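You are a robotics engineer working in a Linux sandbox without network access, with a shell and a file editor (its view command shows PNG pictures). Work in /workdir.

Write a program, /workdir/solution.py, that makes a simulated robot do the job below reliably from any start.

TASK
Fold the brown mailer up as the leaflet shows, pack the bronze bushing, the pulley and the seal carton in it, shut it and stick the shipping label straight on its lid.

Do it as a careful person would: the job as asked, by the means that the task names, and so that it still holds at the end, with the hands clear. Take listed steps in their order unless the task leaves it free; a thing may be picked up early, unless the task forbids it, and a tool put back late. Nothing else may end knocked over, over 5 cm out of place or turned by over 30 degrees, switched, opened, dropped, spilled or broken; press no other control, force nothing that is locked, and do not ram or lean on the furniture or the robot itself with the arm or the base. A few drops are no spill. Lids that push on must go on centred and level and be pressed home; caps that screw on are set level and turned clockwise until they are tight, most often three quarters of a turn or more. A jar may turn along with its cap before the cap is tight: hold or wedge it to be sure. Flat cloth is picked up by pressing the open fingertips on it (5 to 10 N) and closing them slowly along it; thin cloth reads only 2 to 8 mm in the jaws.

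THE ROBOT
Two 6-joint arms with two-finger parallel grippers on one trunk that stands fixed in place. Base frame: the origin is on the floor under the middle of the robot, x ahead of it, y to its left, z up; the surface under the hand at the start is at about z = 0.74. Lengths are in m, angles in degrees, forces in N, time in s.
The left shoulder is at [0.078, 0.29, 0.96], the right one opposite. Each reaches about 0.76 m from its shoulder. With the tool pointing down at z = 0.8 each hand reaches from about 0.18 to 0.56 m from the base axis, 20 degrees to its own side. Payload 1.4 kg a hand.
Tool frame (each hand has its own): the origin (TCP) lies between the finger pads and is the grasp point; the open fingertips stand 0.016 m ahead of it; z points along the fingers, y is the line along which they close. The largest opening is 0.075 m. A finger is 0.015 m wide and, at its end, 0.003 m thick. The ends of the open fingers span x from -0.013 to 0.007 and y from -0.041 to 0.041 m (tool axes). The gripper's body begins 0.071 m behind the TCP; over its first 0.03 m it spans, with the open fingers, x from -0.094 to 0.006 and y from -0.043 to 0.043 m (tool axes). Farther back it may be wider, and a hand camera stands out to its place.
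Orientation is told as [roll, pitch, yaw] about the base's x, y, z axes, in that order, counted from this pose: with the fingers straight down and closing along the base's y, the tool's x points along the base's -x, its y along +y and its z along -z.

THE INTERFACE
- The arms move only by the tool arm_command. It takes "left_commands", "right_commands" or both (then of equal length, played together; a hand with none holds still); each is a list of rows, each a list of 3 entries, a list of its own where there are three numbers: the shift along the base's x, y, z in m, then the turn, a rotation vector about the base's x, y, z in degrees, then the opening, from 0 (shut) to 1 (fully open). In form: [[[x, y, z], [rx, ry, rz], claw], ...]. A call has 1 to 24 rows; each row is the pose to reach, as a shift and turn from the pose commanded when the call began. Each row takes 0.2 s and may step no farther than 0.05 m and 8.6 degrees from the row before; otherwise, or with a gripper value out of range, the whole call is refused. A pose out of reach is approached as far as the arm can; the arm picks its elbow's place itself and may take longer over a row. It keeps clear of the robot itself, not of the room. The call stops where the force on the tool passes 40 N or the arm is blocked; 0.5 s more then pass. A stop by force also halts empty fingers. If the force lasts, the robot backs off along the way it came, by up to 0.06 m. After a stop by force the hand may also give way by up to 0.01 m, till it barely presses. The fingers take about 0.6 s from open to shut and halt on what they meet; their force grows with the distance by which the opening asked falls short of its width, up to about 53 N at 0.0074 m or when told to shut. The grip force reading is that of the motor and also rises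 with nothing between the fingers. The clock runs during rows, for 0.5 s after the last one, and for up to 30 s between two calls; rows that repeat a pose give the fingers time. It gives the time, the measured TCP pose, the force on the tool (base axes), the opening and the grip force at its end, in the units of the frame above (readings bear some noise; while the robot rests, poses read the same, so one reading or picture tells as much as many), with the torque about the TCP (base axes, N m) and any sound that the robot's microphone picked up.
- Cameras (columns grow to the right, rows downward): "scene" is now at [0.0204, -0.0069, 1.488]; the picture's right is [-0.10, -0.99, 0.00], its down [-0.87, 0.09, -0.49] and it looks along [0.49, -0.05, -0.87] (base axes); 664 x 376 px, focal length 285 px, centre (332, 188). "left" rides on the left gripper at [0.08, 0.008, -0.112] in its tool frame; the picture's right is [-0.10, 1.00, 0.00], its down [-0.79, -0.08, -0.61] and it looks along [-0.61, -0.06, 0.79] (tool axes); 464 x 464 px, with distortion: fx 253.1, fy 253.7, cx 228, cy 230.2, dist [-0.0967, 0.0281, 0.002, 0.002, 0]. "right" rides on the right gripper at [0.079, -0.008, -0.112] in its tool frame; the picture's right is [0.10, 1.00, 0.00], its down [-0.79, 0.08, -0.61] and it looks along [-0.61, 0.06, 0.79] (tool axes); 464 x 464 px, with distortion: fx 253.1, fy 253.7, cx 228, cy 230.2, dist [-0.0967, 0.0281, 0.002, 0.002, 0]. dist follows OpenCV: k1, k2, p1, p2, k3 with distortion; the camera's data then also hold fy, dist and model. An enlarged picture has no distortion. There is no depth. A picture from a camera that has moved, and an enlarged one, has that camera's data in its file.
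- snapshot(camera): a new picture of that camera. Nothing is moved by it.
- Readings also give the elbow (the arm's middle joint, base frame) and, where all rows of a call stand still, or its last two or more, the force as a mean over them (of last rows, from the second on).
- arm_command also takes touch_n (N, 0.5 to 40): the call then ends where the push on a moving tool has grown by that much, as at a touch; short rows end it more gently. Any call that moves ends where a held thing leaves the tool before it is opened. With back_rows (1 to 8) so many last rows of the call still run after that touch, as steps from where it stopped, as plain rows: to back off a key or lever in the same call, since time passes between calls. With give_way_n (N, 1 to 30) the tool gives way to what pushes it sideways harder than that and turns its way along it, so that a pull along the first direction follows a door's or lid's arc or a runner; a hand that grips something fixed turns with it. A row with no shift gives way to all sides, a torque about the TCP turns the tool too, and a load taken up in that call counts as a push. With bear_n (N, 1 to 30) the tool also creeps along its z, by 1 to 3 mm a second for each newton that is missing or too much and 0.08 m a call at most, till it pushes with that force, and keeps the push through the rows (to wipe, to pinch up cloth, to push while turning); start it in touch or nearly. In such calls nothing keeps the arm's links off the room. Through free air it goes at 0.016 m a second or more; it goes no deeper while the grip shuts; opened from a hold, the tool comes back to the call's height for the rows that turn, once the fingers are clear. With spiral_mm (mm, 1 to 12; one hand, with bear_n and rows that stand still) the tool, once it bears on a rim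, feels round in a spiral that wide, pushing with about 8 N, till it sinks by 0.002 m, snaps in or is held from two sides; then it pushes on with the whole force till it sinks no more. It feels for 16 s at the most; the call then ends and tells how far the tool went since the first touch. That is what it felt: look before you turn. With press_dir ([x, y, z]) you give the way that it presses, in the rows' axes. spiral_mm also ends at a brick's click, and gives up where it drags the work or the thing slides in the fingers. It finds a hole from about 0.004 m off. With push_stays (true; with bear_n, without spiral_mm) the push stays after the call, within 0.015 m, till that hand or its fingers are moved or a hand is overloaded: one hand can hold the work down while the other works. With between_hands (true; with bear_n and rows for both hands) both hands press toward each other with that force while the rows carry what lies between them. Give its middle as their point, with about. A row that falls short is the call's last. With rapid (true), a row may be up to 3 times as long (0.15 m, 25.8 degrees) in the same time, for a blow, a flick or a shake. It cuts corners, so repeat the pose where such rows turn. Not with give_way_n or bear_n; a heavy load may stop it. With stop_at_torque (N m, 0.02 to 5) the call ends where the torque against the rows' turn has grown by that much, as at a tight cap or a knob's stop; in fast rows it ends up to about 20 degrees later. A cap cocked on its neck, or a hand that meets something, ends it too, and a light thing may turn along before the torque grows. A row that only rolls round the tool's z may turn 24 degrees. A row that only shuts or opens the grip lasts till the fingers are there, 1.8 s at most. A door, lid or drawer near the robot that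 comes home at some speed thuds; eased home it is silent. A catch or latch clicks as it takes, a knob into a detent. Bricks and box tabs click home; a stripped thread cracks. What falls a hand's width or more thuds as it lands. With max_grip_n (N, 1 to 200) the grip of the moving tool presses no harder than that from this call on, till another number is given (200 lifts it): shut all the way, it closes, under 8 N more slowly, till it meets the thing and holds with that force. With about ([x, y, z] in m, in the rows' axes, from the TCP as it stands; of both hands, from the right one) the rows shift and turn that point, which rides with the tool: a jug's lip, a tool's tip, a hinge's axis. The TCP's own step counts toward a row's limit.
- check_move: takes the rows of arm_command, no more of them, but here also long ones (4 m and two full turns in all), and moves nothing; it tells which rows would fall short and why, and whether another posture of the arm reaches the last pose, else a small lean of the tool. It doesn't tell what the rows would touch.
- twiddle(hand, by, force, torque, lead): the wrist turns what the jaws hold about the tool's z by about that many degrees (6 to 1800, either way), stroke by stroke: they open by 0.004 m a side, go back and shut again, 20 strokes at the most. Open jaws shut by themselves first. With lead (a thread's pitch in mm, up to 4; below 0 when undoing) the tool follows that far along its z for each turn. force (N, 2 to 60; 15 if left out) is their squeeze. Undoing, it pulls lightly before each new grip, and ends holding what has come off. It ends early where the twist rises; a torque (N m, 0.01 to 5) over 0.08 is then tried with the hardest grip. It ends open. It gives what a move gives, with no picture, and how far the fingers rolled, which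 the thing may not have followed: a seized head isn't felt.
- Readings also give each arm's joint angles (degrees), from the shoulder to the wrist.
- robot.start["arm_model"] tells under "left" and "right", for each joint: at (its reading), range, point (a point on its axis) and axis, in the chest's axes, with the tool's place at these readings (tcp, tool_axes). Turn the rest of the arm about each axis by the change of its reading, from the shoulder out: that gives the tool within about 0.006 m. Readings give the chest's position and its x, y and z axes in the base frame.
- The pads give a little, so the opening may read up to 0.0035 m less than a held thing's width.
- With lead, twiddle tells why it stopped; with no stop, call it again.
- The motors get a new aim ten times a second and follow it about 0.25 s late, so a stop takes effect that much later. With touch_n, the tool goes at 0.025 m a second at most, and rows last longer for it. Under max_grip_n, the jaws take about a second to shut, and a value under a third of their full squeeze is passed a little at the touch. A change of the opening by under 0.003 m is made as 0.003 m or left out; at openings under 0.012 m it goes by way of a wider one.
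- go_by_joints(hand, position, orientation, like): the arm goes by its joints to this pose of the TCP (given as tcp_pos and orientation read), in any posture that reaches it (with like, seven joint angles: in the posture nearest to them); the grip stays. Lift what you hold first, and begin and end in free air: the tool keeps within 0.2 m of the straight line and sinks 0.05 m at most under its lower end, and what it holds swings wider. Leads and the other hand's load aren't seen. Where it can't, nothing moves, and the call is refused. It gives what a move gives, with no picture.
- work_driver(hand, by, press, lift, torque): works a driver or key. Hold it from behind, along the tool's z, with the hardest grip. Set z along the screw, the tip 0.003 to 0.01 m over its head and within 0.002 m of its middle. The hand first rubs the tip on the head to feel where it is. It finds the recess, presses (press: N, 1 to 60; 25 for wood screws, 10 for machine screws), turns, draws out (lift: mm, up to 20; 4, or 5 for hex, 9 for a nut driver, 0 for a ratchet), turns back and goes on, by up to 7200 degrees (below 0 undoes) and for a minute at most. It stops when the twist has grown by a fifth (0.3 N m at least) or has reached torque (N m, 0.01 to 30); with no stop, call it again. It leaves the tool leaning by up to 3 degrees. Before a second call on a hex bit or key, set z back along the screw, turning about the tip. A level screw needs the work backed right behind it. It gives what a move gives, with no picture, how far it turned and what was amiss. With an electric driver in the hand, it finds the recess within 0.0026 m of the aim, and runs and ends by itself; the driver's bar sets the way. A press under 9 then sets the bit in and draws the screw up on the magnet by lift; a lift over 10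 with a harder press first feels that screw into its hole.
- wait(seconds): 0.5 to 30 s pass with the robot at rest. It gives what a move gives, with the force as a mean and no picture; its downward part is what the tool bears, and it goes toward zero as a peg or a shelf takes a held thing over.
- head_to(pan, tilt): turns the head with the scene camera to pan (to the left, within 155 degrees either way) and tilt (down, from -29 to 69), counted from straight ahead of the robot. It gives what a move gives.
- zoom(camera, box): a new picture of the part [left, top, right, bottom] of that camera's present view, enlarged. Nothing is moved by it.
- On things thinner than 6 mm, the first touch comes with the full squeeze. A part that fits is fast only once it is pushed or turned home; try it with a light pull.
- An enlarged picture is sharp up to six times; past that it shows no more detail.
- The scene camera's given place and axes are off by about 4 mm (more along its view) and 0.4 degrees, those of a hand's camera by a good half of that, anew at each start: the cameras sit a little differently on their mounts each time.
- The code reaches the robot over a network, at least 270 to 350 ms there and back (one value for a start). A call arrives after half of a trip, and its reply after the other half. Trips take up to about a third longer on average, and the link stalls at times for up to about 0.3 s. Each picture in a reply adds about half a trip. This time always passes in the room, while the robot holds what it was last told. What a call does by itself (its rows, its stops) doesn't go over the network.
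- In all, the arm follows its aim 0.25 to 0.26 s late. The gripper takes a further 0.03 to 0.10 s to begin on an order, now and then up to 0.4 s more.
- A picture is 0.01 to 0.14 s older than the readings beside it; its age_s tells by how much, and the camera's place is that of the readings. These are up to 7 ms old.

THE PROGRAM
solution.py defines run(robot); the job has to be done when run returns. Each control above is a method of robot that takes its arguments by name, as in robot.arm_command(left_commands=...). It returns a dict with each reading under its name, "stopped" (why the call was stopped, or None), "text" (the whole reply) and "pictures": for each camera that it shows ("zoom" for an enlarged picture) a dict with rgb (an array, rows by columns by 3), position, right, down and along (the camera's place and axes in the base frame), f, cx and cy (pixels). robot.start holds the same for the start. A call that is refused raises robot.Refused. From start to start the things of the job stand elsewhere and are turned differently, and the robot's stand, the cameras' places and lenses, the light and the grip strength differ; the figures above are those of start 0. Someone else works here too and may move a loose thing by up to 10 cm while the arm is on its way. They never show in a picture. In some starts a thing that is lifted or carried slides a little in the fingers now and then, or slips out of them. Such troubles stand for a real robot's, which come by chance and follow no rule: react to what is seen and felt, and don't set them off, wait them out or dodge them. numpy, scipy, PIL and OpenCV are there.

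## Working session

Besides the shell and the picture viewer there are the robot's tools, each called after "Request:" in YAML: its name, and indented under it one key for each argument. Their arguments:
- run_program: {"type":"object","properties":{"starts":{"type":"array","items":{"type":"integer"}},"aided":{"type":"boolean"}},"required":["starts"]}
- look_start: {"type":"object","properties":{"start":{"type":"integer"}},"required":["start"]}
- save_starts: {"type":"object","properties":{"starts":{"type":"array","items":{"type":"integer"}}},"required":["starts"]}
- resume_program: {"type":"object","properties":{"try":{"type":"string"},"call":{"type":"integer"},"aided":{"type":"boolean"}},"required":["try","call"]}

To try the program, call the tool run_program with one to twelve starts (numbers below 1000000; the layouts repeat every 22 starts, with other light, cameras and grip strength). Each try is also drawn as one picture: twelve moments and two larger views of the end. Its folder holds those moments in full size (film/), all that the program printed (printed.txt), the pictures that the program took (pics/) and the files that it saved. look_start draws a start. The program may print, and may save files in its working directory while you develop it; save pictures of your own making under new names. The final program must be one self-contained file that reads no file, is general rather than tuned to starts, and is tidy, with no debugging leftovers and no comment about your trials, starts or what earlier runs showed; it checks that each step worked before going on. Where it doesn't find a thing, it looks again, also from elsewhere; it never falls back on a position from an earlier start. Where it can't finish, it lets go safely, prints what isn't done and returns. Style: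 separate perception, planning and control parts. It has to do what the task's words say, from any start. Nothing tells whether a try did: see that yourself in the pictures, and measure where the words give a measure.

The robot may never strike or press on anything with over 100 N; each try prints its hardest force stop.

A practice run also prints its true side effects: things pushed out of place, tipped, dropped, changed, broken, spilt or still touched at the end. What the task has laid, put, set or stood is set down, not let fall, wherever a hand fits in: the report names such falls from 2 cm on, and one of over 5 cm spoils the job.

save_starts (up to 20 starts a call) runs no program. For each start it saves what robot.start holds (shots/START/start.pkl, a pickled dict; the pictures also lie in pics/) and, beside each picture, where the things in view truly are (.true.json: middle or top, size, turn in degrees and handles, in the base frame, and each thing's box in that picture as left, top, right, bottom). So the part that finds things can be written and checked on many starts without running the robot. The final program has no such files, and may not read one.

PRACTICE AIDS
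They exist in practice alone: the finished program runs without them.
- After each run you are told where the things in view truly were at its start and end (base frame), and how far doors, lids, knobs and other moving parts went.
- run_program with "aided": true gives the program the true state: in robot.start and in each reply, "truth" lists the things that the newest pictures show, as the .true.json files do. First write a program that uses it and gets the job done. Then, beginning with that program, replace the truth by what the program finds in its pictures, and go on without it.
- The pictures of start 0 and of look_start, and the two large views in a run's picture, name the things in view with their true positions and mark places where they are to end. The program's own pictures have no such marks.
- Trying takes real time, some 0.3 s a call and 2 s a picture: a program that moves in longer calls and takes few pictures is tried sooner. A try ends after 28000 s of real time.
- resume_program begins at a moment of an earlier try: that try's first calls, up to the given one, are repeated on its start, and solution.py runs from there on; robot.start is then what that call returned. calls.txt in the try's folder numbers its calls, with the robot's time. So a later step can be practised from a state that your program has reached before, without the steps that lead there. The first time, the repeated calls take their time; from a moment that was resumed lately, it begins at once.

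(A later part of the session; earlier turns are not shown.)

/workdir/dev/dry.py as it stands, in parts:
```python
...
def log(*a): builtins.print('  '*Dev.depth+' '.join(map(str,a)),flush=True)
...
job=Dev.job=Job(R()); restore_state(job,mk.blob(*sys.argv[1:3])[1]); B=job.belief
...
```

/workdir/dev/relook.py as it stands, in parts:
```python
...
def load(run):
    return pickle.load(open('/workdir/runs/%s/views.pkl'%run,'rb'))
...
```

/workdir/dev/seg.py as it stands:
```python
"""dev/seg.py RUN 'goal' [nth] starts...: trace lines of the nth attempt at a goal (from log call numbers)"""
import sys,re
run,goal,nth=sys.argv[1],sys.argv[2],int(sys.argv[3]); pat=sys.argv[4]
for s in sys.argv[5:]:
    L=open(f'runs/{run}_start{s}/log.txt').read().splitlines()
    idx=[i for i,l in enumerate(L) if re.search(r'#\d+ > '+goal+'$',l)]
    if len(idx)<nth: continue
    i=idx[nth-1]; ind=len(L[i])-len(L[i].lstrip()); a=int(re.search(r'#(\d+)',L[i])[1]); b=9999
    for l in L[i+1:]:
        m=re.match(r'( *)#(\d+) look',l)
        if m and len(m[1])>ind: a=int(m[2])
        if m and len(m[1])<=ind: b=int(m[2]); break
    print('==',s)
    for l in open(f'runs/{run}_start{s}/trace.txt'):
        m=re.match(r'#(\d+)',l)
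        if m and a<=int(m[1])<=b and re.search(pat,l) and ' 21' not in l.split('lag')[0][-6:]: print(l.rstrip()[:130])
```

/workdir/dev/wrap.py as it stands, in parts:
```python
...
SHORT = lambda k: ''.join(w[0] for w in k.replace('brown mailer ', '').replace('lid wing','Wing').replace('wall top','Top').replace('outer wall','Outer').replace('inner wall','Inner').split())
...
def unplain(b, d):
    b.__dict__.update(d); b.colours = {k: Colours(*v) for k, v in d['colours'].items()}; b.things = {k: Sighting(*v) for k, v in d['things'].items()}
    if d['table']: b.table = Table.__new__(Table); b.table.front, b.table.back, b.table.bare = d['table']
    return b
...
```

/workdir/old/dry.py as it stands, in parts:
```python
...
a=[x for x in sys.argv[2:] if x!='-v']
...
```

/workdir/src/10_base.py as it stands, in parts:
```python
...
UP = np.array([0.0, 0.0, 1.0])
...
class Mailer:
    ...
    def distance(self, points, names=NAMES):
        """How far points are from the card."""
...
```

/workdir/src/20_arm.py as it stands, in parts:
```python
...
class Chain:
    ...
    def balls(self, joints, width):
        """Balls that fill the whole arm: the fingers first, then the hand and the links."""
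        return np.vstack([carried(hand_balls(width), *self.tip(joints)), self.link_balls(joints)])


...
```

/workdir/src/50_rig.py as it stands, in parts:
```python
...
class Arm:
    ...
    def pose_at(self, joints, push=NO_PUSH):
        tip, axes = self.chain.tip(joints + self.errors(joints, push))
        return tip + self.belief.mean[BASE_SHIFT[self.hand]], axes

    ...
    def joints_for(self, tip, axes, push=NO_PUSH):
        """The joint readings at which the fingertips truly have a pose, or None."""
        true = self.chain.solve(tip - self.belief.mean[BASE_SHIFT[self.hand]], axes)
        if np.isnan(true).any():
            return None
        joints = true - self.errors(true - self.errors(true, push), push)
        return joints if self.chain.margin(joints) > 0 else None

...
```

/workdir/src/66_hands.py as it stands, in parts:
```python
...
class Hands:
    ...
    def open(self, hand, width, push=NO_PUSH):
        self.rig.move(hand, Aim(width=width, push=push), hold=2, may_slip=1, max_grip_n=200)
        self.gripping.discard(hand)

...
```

```bash
cd /workdir && cat > tmp/h31.py <<'EOF'
V=pickle.load(open('/workdir/runs/114_start31/views.pkl','rb'))
v=V[68]; T=B.table; unplain(B,pickle.loads(v['prior'])); B.table=T; M=job.mailer
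log(v['n'],{SHORT(k):round(x) for k,x in M.angles.items()}, {SHORT(k):round(x) for k,x in v['now'].items()})
arm=job.rig.arms["right"]; q=v['view'][2]['right']; tip,axes=arm.pose_at(q)
log("hover",(tip-M.origin)@M.axes*1e3,"z",np.round(axes[:,2]@M.axes,2).tolist(),"x",np.round(axes[:,0]@M.axes,2).tolist(), np.degrees(q))
end=tip+0.05*axes[:,2]-0.02*UP
for s in np.linspace(0,1,6):
    t=tip+s*(end-tip); b=arm.balls(arm.joints_for(t,axes),0.0)
    d=M.distance(b[:,:3])-b[:,3]; big=b[:,3]>0.011; i=np.flatnonzero(big)[d[big].argmin()]
    log("%.1f"%s,i,len(b),"gap %.0f"%(d[i]*1e3),(b[i,:3]-M.origin)@M.axes*1e3,"r %.0f"%(b[i,3]*1e3))
import cv2
cv2.imwrite('/workdir/tmp/a.png',cv2.resize(cv2.imdecode(v['view'][1]['rgb'],1)[...,::-1],None,fx=1.3,fy=1.3))
sys.exit()
EOF
python3 dev/dry.py 114_start31 318 3 "$(cat tmp/h31.py)"; sed -n 14,45p src/20_arm.py
```

```text
342 {'fw': 83, 'bw': 79, 'l': -12, 'tf': 22, 'lfe': -43, 'lbe': 95, 'lO': 0, 'lT': 0, 'lI': 0, 'lW': 0, 'rfe': -45, 'rbe': -35, 'rO': 0, 'rT': 0, 'rI': 0, 'rW': 0} {'lfe': -43, 'lT': 1, 'lI': 1, 'lO': 0, 'fw': 81, 'rI': 1, 'lbe': 97, 'rT': 1, 'rO': 0, 'rfe': -45, 'rbe': -35, 'bw': 79, 'l': -10, 'lW': 0, 'rW': 1, 'tf': 21}
hover [75.4 -6.8 69. ] z [-0.39, -0.31, -0.87] x [0.85, 0.25, -0.47] [ 41.9  55.   58.9  60.2  60.4 -65.8]
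0.0 99 112 gap 11 [ 81.8  68.3 249.3] r 42
0.2 99 112 gap 3 [ 77.6  64.9 236.9] r 42
0.4 99 112 gap -0 [ 73.5  61.6 224.4] r 42
0.6 99 112 gap -0 [ 69.3  58.2 211.9] r 42
0.8 99 112 gap 3 [ 65.2  54.8 199.5] r 42
1.0 99 112 gap 6 [ 61.   51.4 187. ] r 42

UPPER_ARM, FOREARM, FOREARM_BEND, WRIST_LINK = 0.264, np.hypot(0.245, 0.06), np.arctan2(0.06, 0.245), 0.074
WRIST_CENTRE = np.array([-0.044, 0.0, -0.1824])  # from the fingertips, along the tool's axes


def fill_finger():
    """Balls (x, y, z, radius in mm, from the fingertip) that fill one finger."""
    balls = []
    for depth, radius in ((1.5, 1.5), (5, 2.2), (10, 3), (17, 4), (26, 5.3), (37, 7.3), (51, 9.8), (68, 12.5)):
        back = np.interp(depth, [0, 9, 16, 36, 54, 64, 68], [-4, -10, -19, -37, -55, -75, -95])
        balls += [(x, radius, -depth, radius) for x in np.linspace(7 - radius, back + radius, 4 if depth < 60 else 5)]
    return np.array(balls)


FINGER_BALLS = MM * fill_finger()
BODY_BALLS = MM * np.array(
    [(x, y, -94, 14) for x in range(-83, 0, 19) for y in (-33, -11, 11, 33)]
    + [(-44, 0, z, 31) for z in (-116, -141, -166, -191)]
    + [(x, 0, -136, 10) for x in (0, 20, 40, 58)]
    + [(80, 0, -134, 20)]
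)


FINGER_RODS = MM * np.array([[(6, 1, 0), (6, 20, -68)], [(0, 1, 0), (-70, 20, -68)], [(0, 0, -68), (-44, 0, -190)]])


def hand_rods(width):
    """Lines inside the fingers and the hand: their starts and their ends."""
    finger = FINGER_RODS[:2] + [0, width / 2, 0]
    return np.swapaxes(np.vstack([finger, finger * [1, -1, 1], FINGER_RODS[2:]]), 0, 1)
```

View /workdir/tmp/a.png

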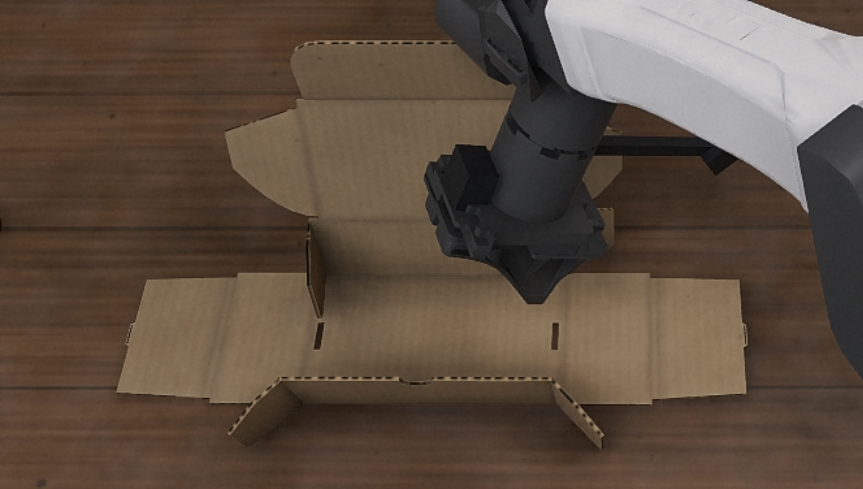

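```bash
cd /workdir && python3 dev/seg.py 114 'the right side wall' 1 '^#\d+ r' 101 22 24| grep -v " 2[12][0-9]\]" | cut -c1-120 | awk 'BEGIN{p=0} /==/{print; p=0} {print}' | tail -75
```

```text
#482 r [92 -20 71] lag[-6 -2 -4] F[4 -2 6] w28
#483 r [90 -20 73] lag[-4 -2 -6] F[3 -1 -0] w0  rbe=90 rfe=92 rO=54
#484 r [92 -18 73] lag[-2 -2 0] F[-3 1 0] w0  rT=8
#485 r [92 -18 73] lag[-3 -1 -0] F[-3 3 -0] w20  rO=61
#486 r [89 -19 68] lag[3 0 -42] F[2 -3 19] w20  rbe=96 rfe=98 rI=109 rO=63
#487 r [89 -18 68] lag[3 -1 -42] F[3 -2 18] w0  bw=88 fw=88 rbe=116 rfe=118 rO=71
#488 r [90 -16 71] lag[2 -2 -7] F[3 -2 12] w0  rbe=112 rfe=114
#489 r [91 -17 72] lag[1 -2 -5] F[3 -3 15] w0  rbe=109 rfe=97 rO=68
#490 r [91 -17 72] lag[1 -2 -4] F[3 -2 21] w0
#491 r [97 -17 76] lag[-6 1 -4] F[2 -1 -1] w0  rbe=97 rI=97 rO=64
#492 r [98 -17 77] lag[-6 1 -5] F[-0 1 -0] w20  rO=72
#493 r [105 -18 68] lag[-7 1 -42] F[2 -1 21] w20  rbe=86 rfe=90 rI=108 rO=65
#494 r [107 -18 68] lag[-9 0 -43] F[4 -3 21] w0  rfe=87 rO=66 rT=10
#495 r [106 -17 72] lag[-9 -1 -7] F[3 -1 16] w0
#496 r [107 -16 72] lag[-9 -2 -4] F[3 -1 20] w0
#497 r [106 -16 73] lag[-9 -1 -4] F[3 -2 23] w0
#498 r [126 -19 67] lag[-19 2 6] F[2 1 -0] w0  rbe=84 rI=97 rO=49 rT=6
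#499 r [123 -18 70] lag[-16 2 3] F[0 2 1] w20  rbe=86 rI=106 rO=61 rT=8
#500 r [121 -18 68] lag[1 -1 -42] F[2 -1 22] w20  rI=109 rO=64
#502 r [148 -20 11] lag[-25 2 6] F[2 2 24] w0  rI=154 rO=-0 rT=25
#503 r [151 -23 5] lag[-28 5 2] F[4 -1 32] w0
#504 r [150 -19 11] lag[1 -4 -6] F[-2 2 2] w0  rT=17
#505 r [159 -20 10] lag[-8 -2 -5] F[0 2 3] w30  rT=23
#506 r [88 -18 96] lag[1 -4 -1] F[4 -3 -0] w30  rI=92 rO=20
== 22
== 22
#459 r [265 -15 47] lag[-1 2 0] F[-0 0 2] w0
#460 r [248 -18 19] lag[-0 2 0] F[-0 -0 1] w0
#461 r [239 -18 4] lag[-0 -0 -0] F[0 -1 2] w0
#462 r [223 -19 4] lag[1 1 1] F[1 -3 0] w0
#463 r [186 -19 65] lag[-3 2 1] F[2 1 -2] w0  rI=41 rO=12 rT=13
#464 r [118 -20 93] lag[2 1 -1] F[3 -4 1] w0  rI=30 rO=66 rT=8
#465 r [87 -17 83] lag[-5 -1 0] F[7 -3 2] w0  rI=28 rO=91
#466 r [100 -18 84] lag[-1 -4 -1] F[-2 3 3] w36  rI=33 rT=20
#467 r [96 -18 77] lag[-1 -4 -1] F[5 -3 5] w36  rI=39 rT=34
#468 r [90 -20 65] lag[5 -5 3] F[2 0 5] w33  rI=36 rT=77
#469 r [89 -20 61] lag[9 -7 4] F[-2 3 3] w36  rI=34 rT=89
#470 r [83 -18 45] lag[5 -4 -1] F[3 -2 2] w39  rbe=94 rfe=93 rI=38 rT=98
#471 r [79 -20 16] lag[5 -2 2] F[-0 -0 3] w33  rbe=90 rfe=90 rI=59 rO=89
#472 r [81 -20 10] lag[5 -2 -2] F[-2 2 4] w27  rI=67 rT=95
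#473 r [88 -20 11] lag[-2 -2 -3] F[-2 2 4] w9  rI=111 rT=69
#474 r [91 -17 12] lag[-2 -2 -1] F[-1 1 -3] w9
#475 r [91 -18 12] lag[-2 -2 -1] F[-2 1 -1] w20  rI=108
#476 r [93 -20 23] lag[-2 2 3] F[-1 0 -2] w20
#477 r [91 -18 24] lag[-0 0 2] F[-0 0 0] w9  rI=111
#478 r [91 -20 14] lag[-0 2 6] F[-0 0 14] w10  rI=98 rT=82
#479 r [91 -19 14] lag[0 -1 1] F[-1 -0 4] w9
#480 r [90 -20 14] lag[0 -0 0] F[-0 -0 1] w30
#481 r [91 -20 93] lag[-2 -2 2] F[0 -1 -1] w30
== 24
== 24
#445 r [264 -14 46] lag[-1 2 1] F[-1 0 2] w0
#446 r [247 -18 19] lag[-1 2 0] F[0 1 1] w0
#447 r [238 -18 5] lag[-1 -1 -1] F[1 1 2] w0
#448 r [221 -18 5] lag[-0 -0 -1] F[1 -3 2] w0
#449 r [185 -18 65] lag[-2 0 0] F[2 0 -1] w0  rI=37 rO=14 rT=14
#450 r [119 -22 93] lag[1 2 -1] F[4 -3 1] w0  rI=29 rO=65 rT=8
#451 r [87 -17 83] lag[-6 -0 -0] F[7 -3 1] w0  rI=26 rO=91
#452 r [101 -18 84] lag[-1 -4 -1] F[-2 3 3] w36  rI=30 rT=20
#453 r [97 -19 80] lag[-2 -3 -4] F[5 -2 6] w33  rI=35 rT=26
#454 r [93 -19 65] lag[1 -5 2] F[2 1 5] w33  rI=32 rT=80
#455 r [90 -20 62] lag[5 -6 1] F[0 1 4] w36  rI=30 rT=88
#456 r [84 -17 46] lag[4 -5 -2] F[3 -2 3] w39  rbe=94 rI=37 rT=98
#457 r [80 -18 18] lag[5 -4 -0] F[-0 -0 2] w33  rbe=92 rfe=93 rI=58
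#459 r [84 -19 7] lag[2 -3 1] F[-1 2 1] w28
#460 r [89 -20 7] lag[-3 -2 1] F[3 -0 0] w8  rI=110 rT=70
#461 r [90 -18 8] lag[-1 -2 -1] F[-2 2 2] w8
#462 r [90 -18 7] lag[-1 -1 -0] F[-1 0 -0] w20
#463 r [91 -19 23] lag[-1 1 3] F[-2 1 -1] w20
#464 r [91 -19 24] lag[-1 1 2] F[-0 1 0] w9
#465 r [90 -20 20] lag[0 2 -0] F[-3 1 19] w9
#466 r [91 -21 18] lag[-1 3 -2] F[-1 0 23] w9  rI=108 rT=72
#467 r [91 -23 13] lag[-1 4 0] F[-3 -1 27] w9  rI=99 rT=81
#469 r [90 -20 20] lag[1 -2 -6] F[-2 2 -1] w30
#470 r [90 -21 92] lag[-1 -1 3] F[1 0 -1] w30
```

```bash
cd /workdir && grep -n "right side wall" runs/114_start101/log.txt | head; awk '/^> the right side wall/{c++} c>=1' runs/114_start101/trace.txt | grep "^#[0-9]* r" | grep -v " 2[12][0-9]\]" | sed -n '8,40p' | cut -c1-120; for r in runs/109_* runs/110_* runs/114_*; do awk -v n=$(basename $r) '/^> the (right|left) side wall/{s=$3; f=0} /^> the tuck/{s=""} s!="" && /w36|w33/ && f==0 {print n, s, p3, "|", p2, "|", p1; f=1} {p3=p2; p2=p1; p1=$0; sub(/^#[0-9]* /,"",p1); gsub(/ +/," ",p1)}' $r/trace.txt; done | sed 's/lag//g; s/ w0//g' | cut -c1-230 | awk 'NR%2==0' | head -40
```

```text
90:#407 > the right side wall
107:#510 > the right side wall
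111:#561 > the right side wall
115:#609 > the right side wall
119:#656 > the right side wall
123:FAILED the right side wall did not come right
#420 r [88 60 33] lag[-5 -12 4] F[-1 6 -4] w0  
#421 r [88 59 33] lag[-5 -14 3] F[-1 6 -3] w0  bw=86
#422 r [84 77 25] lag[0 2 3] F[1 -4 3] w0  bw=85
#423 r [138 70 47] lag[1 -1 2] F[-1 3 -2] w0  
#466 r [268 -20 42] lag[-2 3 1] F[1 0 2] w0  
#467 r [246 -20 18] lag[-1 2 -1] F[1 0 2] w0  
#468 r [237 -20 4] lag[-3 1 1] F[2 -3 3] w0  
#469 r [235 -19 4] lag[-1 -0 0] F[1 -1 2] w0  
#470 r [215 -19 4] lag[-2 0 1] F[2 -2 3] w0  
#471 r [184 -21 63] lag[-2 3 3] F[1 1 -3] w0  rI=36 rO=19 rT=8
#472 r [121 -20 94] lag[1 2 -1] F[5 -3 2] w0  rI=62 rO=47 rT=14
#473 r [79 -18 81] lag[2 -0 2] F[5 -3 2] w0  rI=88 rO=67
#474 r [91 -20 81] lag[9 -2 2] F[-5 3 1] w36  rI=90 rO=70 rT=10
#475 r [90 -21 72] lag[5 -1 4] F[5 -3 3] w33  rI=102 rO=67
#476 r [95 -20 71] lag[4 -3 1] F[-2 3 5] w33  rbe=95 rfe=95 rI=106 rO=63
#477 r [95 -22 69] lag[4 -2 -6] F[0 -0 10] w33  
#478 r [92 -21 69] lag[-4 -1 -25] F[6 -4 12] w39  rbe=98 rfe=98
#479 r [91 -21 68] lag[-7 -1 -50] F[5 -5 24] w34  
#480 r [92 -21 68] lag[-6 -1 -60] F[3 -2 25] w29 (397,143,-93) 
#481 r [92 -20 71] lag[-6 -2 -7] F[5 -3 3] w28  
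#482 r [92 -20 71] lag[-6 -2 -4] F[4 -2 6] w28  
#483 r [90 -20 73] lag[-4 -2 -6] F[3 -1 -0] w0  rbe=90 rfe=92 rO=54
#484 r [92 -18 73] lag[-2 -2 0] F[-3 1 0] w0  rT=8
#485 r [92 -18 73] lag[-3 -1 -0] F[-3 3 -0] w20  rO=61
#486 r [89 -19 68] lag[3 0 -42] F[2 -3 19] w20  rbe=96 rfe=98 rI=109 rO=63
#487 r [89 -18 68] lag[3 -1 -42] F[3 -2 18] w0  bw=88 fw=88 rbe=116 rfe=118 rO=71
#488 r [90 -16 71] lag[2 -2 -7] F[3 -2 12] w0  rbe=112 rfe=114
#489 r [91 -17 72] lag[1 -2 -5] F[3 -3 15] w0  rbe=109 rfe=97 rO=68
#490 r [91 -17 72] lag[1 -2 -4] F[3 -2 21] w0  
#491 r [97 -17 76] lag[-6 1 -4] F[2 -1 -1] w0  rbe=97 rI=97 rO=64
#492 r [98 -17 77] lag[-6 1 -5] F[-0 1 -0] w20  rO=72
#493 r [105 -18 68] lag[-7 1 -42] F[2 -1 21] w20  rbe=86 rfe=90 rI=108 rO=65
#494 r [107 -18 68] lag[-9 0 -43] F[4 -3 21] w0  rfe=87 rO=66 rT=10
109_start1 left l [-186 -19 66] [2 2 0] F[-3 3 -1] lI=36 lO=14 lT=14 | l [-121 -19 91] [1 0 2] F[-3 3 1] lI=27 lO=65 lT=7 | l [-88 -22 83] [6 5 -0] F[-4 -3 3] lO=91 lT=10
109_start10 left l [-185 -19 66] [2 1 0] F[-2 2 -1] lI=39 lO=14 lT=13 | l [-120 -19 91] [0 -0 2] F[-1 2 0] lI=29 lO=65 lT=8 | l [-87 -22 83] [5 4 -0] F[-4 -2 2] lI=28 lO=91
109_start11 left l [-187 -20 63] [2 2 2] F[-3 3 -2] lI=37 lO=14 lT=13 | l [-122 -17 90] [0 0 2] F[-2 3 -0] lI=27 lO=65 lT=8 | l [-87 -22 83] [5 4 -0] F[-4 -4 4] lO=91 lT=10
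109_start12 left l [-187 -17 64] [2 -1 1] F[-3 3 -1] lI=36 lO=16 lT=13 | l [-122 -15 91] [0 -2 1] F[-2 2 -0] lI=26 lO=67 lT=8 | l [-89 -22 82] [7 4 1] F[-4 -3 3] lO=91 lT=10
109_start16 left l [-186 -19 64] [3 1 3] F[-3 1 -0] lI=38 lO=14 lT=14 | l [-119 -18 92] [-0 -1 1] F[-2 4 1] lI=29 lO=66 lT=8 | l [-87 -22 81] [5 4 2] F[-3 -3 3] lO=91 lT=10
109_start18 left l [-184 -18 65] [1 0 1] F[-3 2 -2] lI=39 lO=16 lT=13 | l [-119 -18 92] [-1 -0 1] F[-2 2 1] lI=28 lO=67 lT=7 | l [-87 -20 83] [5 3 -0] F[-3 -3 4] lI=31 lO=91 lT=12
109_start19 left l [-184 -19 66] [1 1 1] F[-5 2 -2] lI=37 lO=17 lT=12 | l [-121 -18 90] [1 0 2] F[-2 3 0] lI=27 lO=66 lT=7 | l [-88 -22 82] [6 4 1] F[-3 -3 3] lO=91 lT=10
109_start3 right r [185 -16 66] [-2 -1 -1] F[2 1 -1] rI=40 rO=14 rT=14 | r [121 -20 94] [-1 -1 -2] F[5 -5 1] rI=30 rO=64 rT=8 | r [89 -19 81] [-7 -0 1] F[7 -4 3] rbe=101 rI=23 rO=91 rT=6
109_start6 right r [184 -19 68] [-1 2 -3] F[2 1 -2] rI=37 rO=17 rT=12 | r [121 -21 93] [-1 1 0] F[5 -3 0] rI=26 rO=65 rT=7 | r [85 -17 84] [-4 -0 -1] F[6 -3 3] rI=29 rO=91 rT=10
110_start15 right r [184 -23 64] [-2 1 2] F[1 1 -4] rI=39 rO=17 rT=8 | r [120 -19 94] [-1 -1 -2] F[3 -3 0] rI=42 rO=58 | r [83 -19 83] [-1 1 0] F[6 -3 2] rO=91 rT=9
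110_start15 left r [49 -31 67] [-2 3 3] F[4 -3 0]  | r [41 -12 10] [-2 2 2] F[3 -3 0]  | r [40 -12 5] [-1 2 -0] F[0 -1 21] 
110_start22 left l [-184 -22 67] [3 0 0] F[-3 2 -1] lI=38 lO=14 lT=13 | l [-121 -19 91] [1 1 1] F[-2 2 -0] lI=28 lO=64 lT=7 | l [-85 -21 82] [3 3 1] F[-3 -2 3] lO=91
110_start29 left l [-184 -19 68] [1 1 -1] F[-4 3 -1] (408,132,-91) lI=35 lO=18 lT=12 | l [-121 -18 93] [1 -0 -1] F[-2 2 0] lI=27 lO=65 lT=8 | l [-89 -24 81] [7 6 2] F[-3 -3 2] lI=24 lO=91
110_start31 right l [-47 -8 71] [0 -0 -4] F[-1 -0 1]  | l [-39 17 13] [-0 3 1] F[-1 -1 1]  | l [-40 13 2] [1 7 4] F[2 4 9] 
110_start32 right r [90 -18 81] [-9 0 2] F[6 -2 2] rI=23 rO=91 | r [106 -18 82] [-6 -4 1] F[-2 4 2] w35 rI=27 rT=14 | r [104 -18 80] [-9 -4 -4] F[6 -2 7] w35 rI=32 rT=20
110_start36 right r [185 -20 66] [-2 2 0] F[1 -1 -2] rI=39 rO=15 rT=13 | r [118 -20 94] [1 0 -1] F[4 -3 1] rI=32 rO=64 rT=9 | r [87 -17 83] [-5 -1 -0] F[6 -4 2] rI=28 rO=90
110_start39 right r [185 -18 64] [-2 1 2] F[1 1 -2] rI=36 rO=17 rT=11 | r [120 -23 91] [0 2 1] F[5 -4 0] rI=28 rO=64 rT=8 | r [87 -18 81] [-5 -0 1] F[5 -2 3] (398,130,-90) rI=26 rO=91
110_start42 right r [104 -18 84] [-4 -4 -1] F[-2 4 2] w35 rI=29 rT=16 | r [99 -19 80] [-4 -3 -4] F[6 -2 6] w35 rI=36 rT=26 | r [95 -20 70] [-3 -5 -4] F[3 1 8] w35 rT=65
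114_start101 right r [184 -21 63] [-2 3 3] F[1 1 -3] rI=36 rO=19 rT=8 | r [121 -20 94] [1 2 -1] F[5 -3 2] rI=62 rO=47 rT=14 | r [79 -18 81] [2 -0 2] F[5 -3 2] rI=88 rO=67
114_start101 right r [161 -19 81] [3 0 -0] F[1 -1 0] rO=20 | r [102 -18 88] [4 -0 2] F[3 -4 0]  | r [75 -19 80] [7 2 3] F[-1 2 0] 
114_start101 right r [162 -19 79] [3 0 1] F[1 -2 -1] rI=92 rO=19 | r [102 -18 88] [4 -1 3] F[4 -5 -0]  | r [75 -19 82] [7 2 1] F[-2 2 0] 
114_start102 left l [-184 -21 66] [2 0 1] F[-3 2 -1] lI=42 lO=13 lT=13 | l [-121 -17 90] [2 -0 3] F[-2 3 -0] lI=31 lO=65 lT=7 | l [-87 -21 82] [6 4 1] F[-2 -3 4] lO=91 lT=11
114_start22 left l [-184 -18 65] [1 0 2] F[-3 2 -2] (403,129,-90) lI=39 lO=14 lT=13 | l [-120 -17 92] [0 -2 1] F[-2 3 0] lI=28 lO=66 lT=7 | l [-89 -22 82] [7 4 1] F[-3 -3 3] lI=26 lO=91 lT=10
114_start24 left l [-185 -21 65] [2 3 2] F[-4 3 -1] lI=36 lO=17 lT=12 | l [-120 -18 92] [-0 -0 1] F[-2 3 -0] lI=27 lO=66 lT=8 | l [-87 -22 82] [5 5 1] F[-3 -4 3] lO=91 lT=11
114_start31 left l [-187 -19 65] [2 1 1] F[-4 3 -1] lI=37 lO=16 lT=12 | l [-122 -18 91] [1 0 1] F[-3 3 0] lI=27 lO=66 lT=8 | l [-99 -19 82] [17 2 1] F[-8 -3 2] (412,131,-89) lI=20 lO=85 lT=4
114_start31 left l [-150 -21 85] [-0 2 2] F[-1 2 -0]  | l [-92 -19 87] [-2 2 1] F[-1 -0 2] lO=89 | l [-104 -20 83] [22 2 0] F[-10 -3 2] (404,128,-91 tilt 1) lO=78 lT=15
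114_start31 left l [-150 -19 87] [-0 1 1] F[-2 3 -0]  | l [-91 -19 86] [-3 2 1] F[-2 1 2] lO=89 | l [-98 -20 82] [16 2 1] F[-8 -3 3] (406,124,-92) lO=83 lT=17
114_start32 left l [-183 -21 66] [0 3 1] F[-4 3 -2] lI=36 lO=17 lT=12 | l [-122 -18 92] [2 -1 0] F[-3 4 0] lI=27 lO=64 lT=8 | l [-86 -22 82] [4 5 1] F[-3 -3 1] lO=91 lT=10
114_start36 left l [-186 -21 65] [5 0 2] F[-3 3 -1] lI=40 lO=12 lT=13 | l [-120 -18 90] [-0 -0 2] F[-2 2 0] lI=30 lO=66 lT=7 | l [-86 -20 84] [4 2 -1] F[-3 -4 2] lI=32 lO=91 lT=10
114_start4 left l [-186 -19 63] [2 1 4] F[-2 2 -1] (403,137,-90) lI=38 lO=14 lT=13 | l [-118 -20 91] [-2 -0 2] F[-1 3 0] lI=27 lO=67 lT=7 | l [-82 -19 83] [-0 -0 -1] F[-1 3 4] lI=33 lO=91 lT=13
```

```bash
cd /workdir && for r in runs/114_*; do awk -v n=$(basename $r) '/^> (packing|setting)/{if(l!="")print n, l; l=$2" "$4" "$5":"; s=1; lw=""; next} /^> (the|drag|turn|taking|getting)/{s=0} s && /^#[0-9]* l/ {match($0,/w[0-9]+/); w=substr($0,RSTART+1,RLENGTH-1); if(w!=lw && w+0>0){l=l" "w; lw=w}} END{print n,l}' $r/trace.txt; done | cut -c1-110 | grep -v ": *$" | awk '{ $1=substr($1,10); print}' | paste - - | column -t -s$'\t' | head -40
```

```text
bash: column: command not found
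```

```bash
cd /workdir && for r in runs/114_*; do awk -v n=$(basename $r) '/^> (packing|setting)/{if(l!="")print n, l; l=substr($2,1,4)" "$4":"; s=1; lw=""; next} /^> (the|drag|turn|taking|getting)/{s=0} s && /^#[0-9]* l/ {match($0,/w[0-9]+/); w=substr($0,RSTART+1,RLENGTH-1); if(w!=lw && w+0>0){l=l" "w; lw=w}} END{print n,l}' $r/trace.txt; done | cut -c10-110 | grep ":" | paste - - - | head -40
```

```text
101 sett bronze: 75 38 62 63	101 sett pulley: 75 43 68	101 sett seal: 75 49 74
102 sett pulley: 75 43 42 67	102 sett bronze: 75 38 62	102 sett seal: 75 49 74
102 pack seal: 75 74 75 39 48	102 pack pulley: 75 42 50	102 pack bronze: 75 27 42
102 pack bronze: 75 27 42	102 pack bronze: 75 27 42	102 pack bronze: 75 27 42
102 pack bronze: 75 38 46	106 sett bronze: 75 27 42	106 sett bronze: 75 38 63
106 sett seal: 75 39 64	111 sett bronze: 75 74 75 39 38 63	111 sett pulley: 75 44 43 15
111 sett pulley: 75 15	111 sett pulley: 75 44 43 15	111 sett pulley: 75 43 67 68
111 sett seal: 75 49 74	21 sett seal: 75 74 75 39 64	21 sett bronze: 75 39 38 63
21 sett pulley: 75 43 42 67	22 sett pulley: 75 42 67	22 sett seal: 75 39 64
22 sett bronze: 75 38 62	22 pack seal: 75 39 48	22 pack pulley: 75 42 51
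22 pack bronze: 75 38 47	24 sett seal: 75 74 75 50 74	24 sett bronze: 75 38 63
24 pack seal: 75 39 48	24 pack pulley: 75 43 42 51	24 pack bronze: 75 38 47
31 sett pulley: 75 44 43 68	31 sett seal: 75 49 74	31 sett bronze: 75 39 38 63
32 sett seal: 75 39 64	32 sett pulley: 75 42 67	32 pack seal: 75 49 58
32 pack pulley: 75 43 52	32 pack bronze: 75 38 15	32 pack bronze: 75 38 47
35 sett bronze: 75 38 62 63	35 sett pulley: 75 44 43 68	35 sett seal: 75 49 74
36 sett pulley: 75 43 42 67	36 sett bronze: 75 38 62	36 sett seal: 75 49 74
36 pack seal: 75 15	36 pack seal: 75 39 48	36 pack pulley: 75 42 51
36 pack bronze: 75 38 47	4 sett bronze: 74 39 38 63	4 pack seal: 75 40 48
4 pack pulley: 75 74 75 43 42 51	4 pack bronze: 75 39 48	
```

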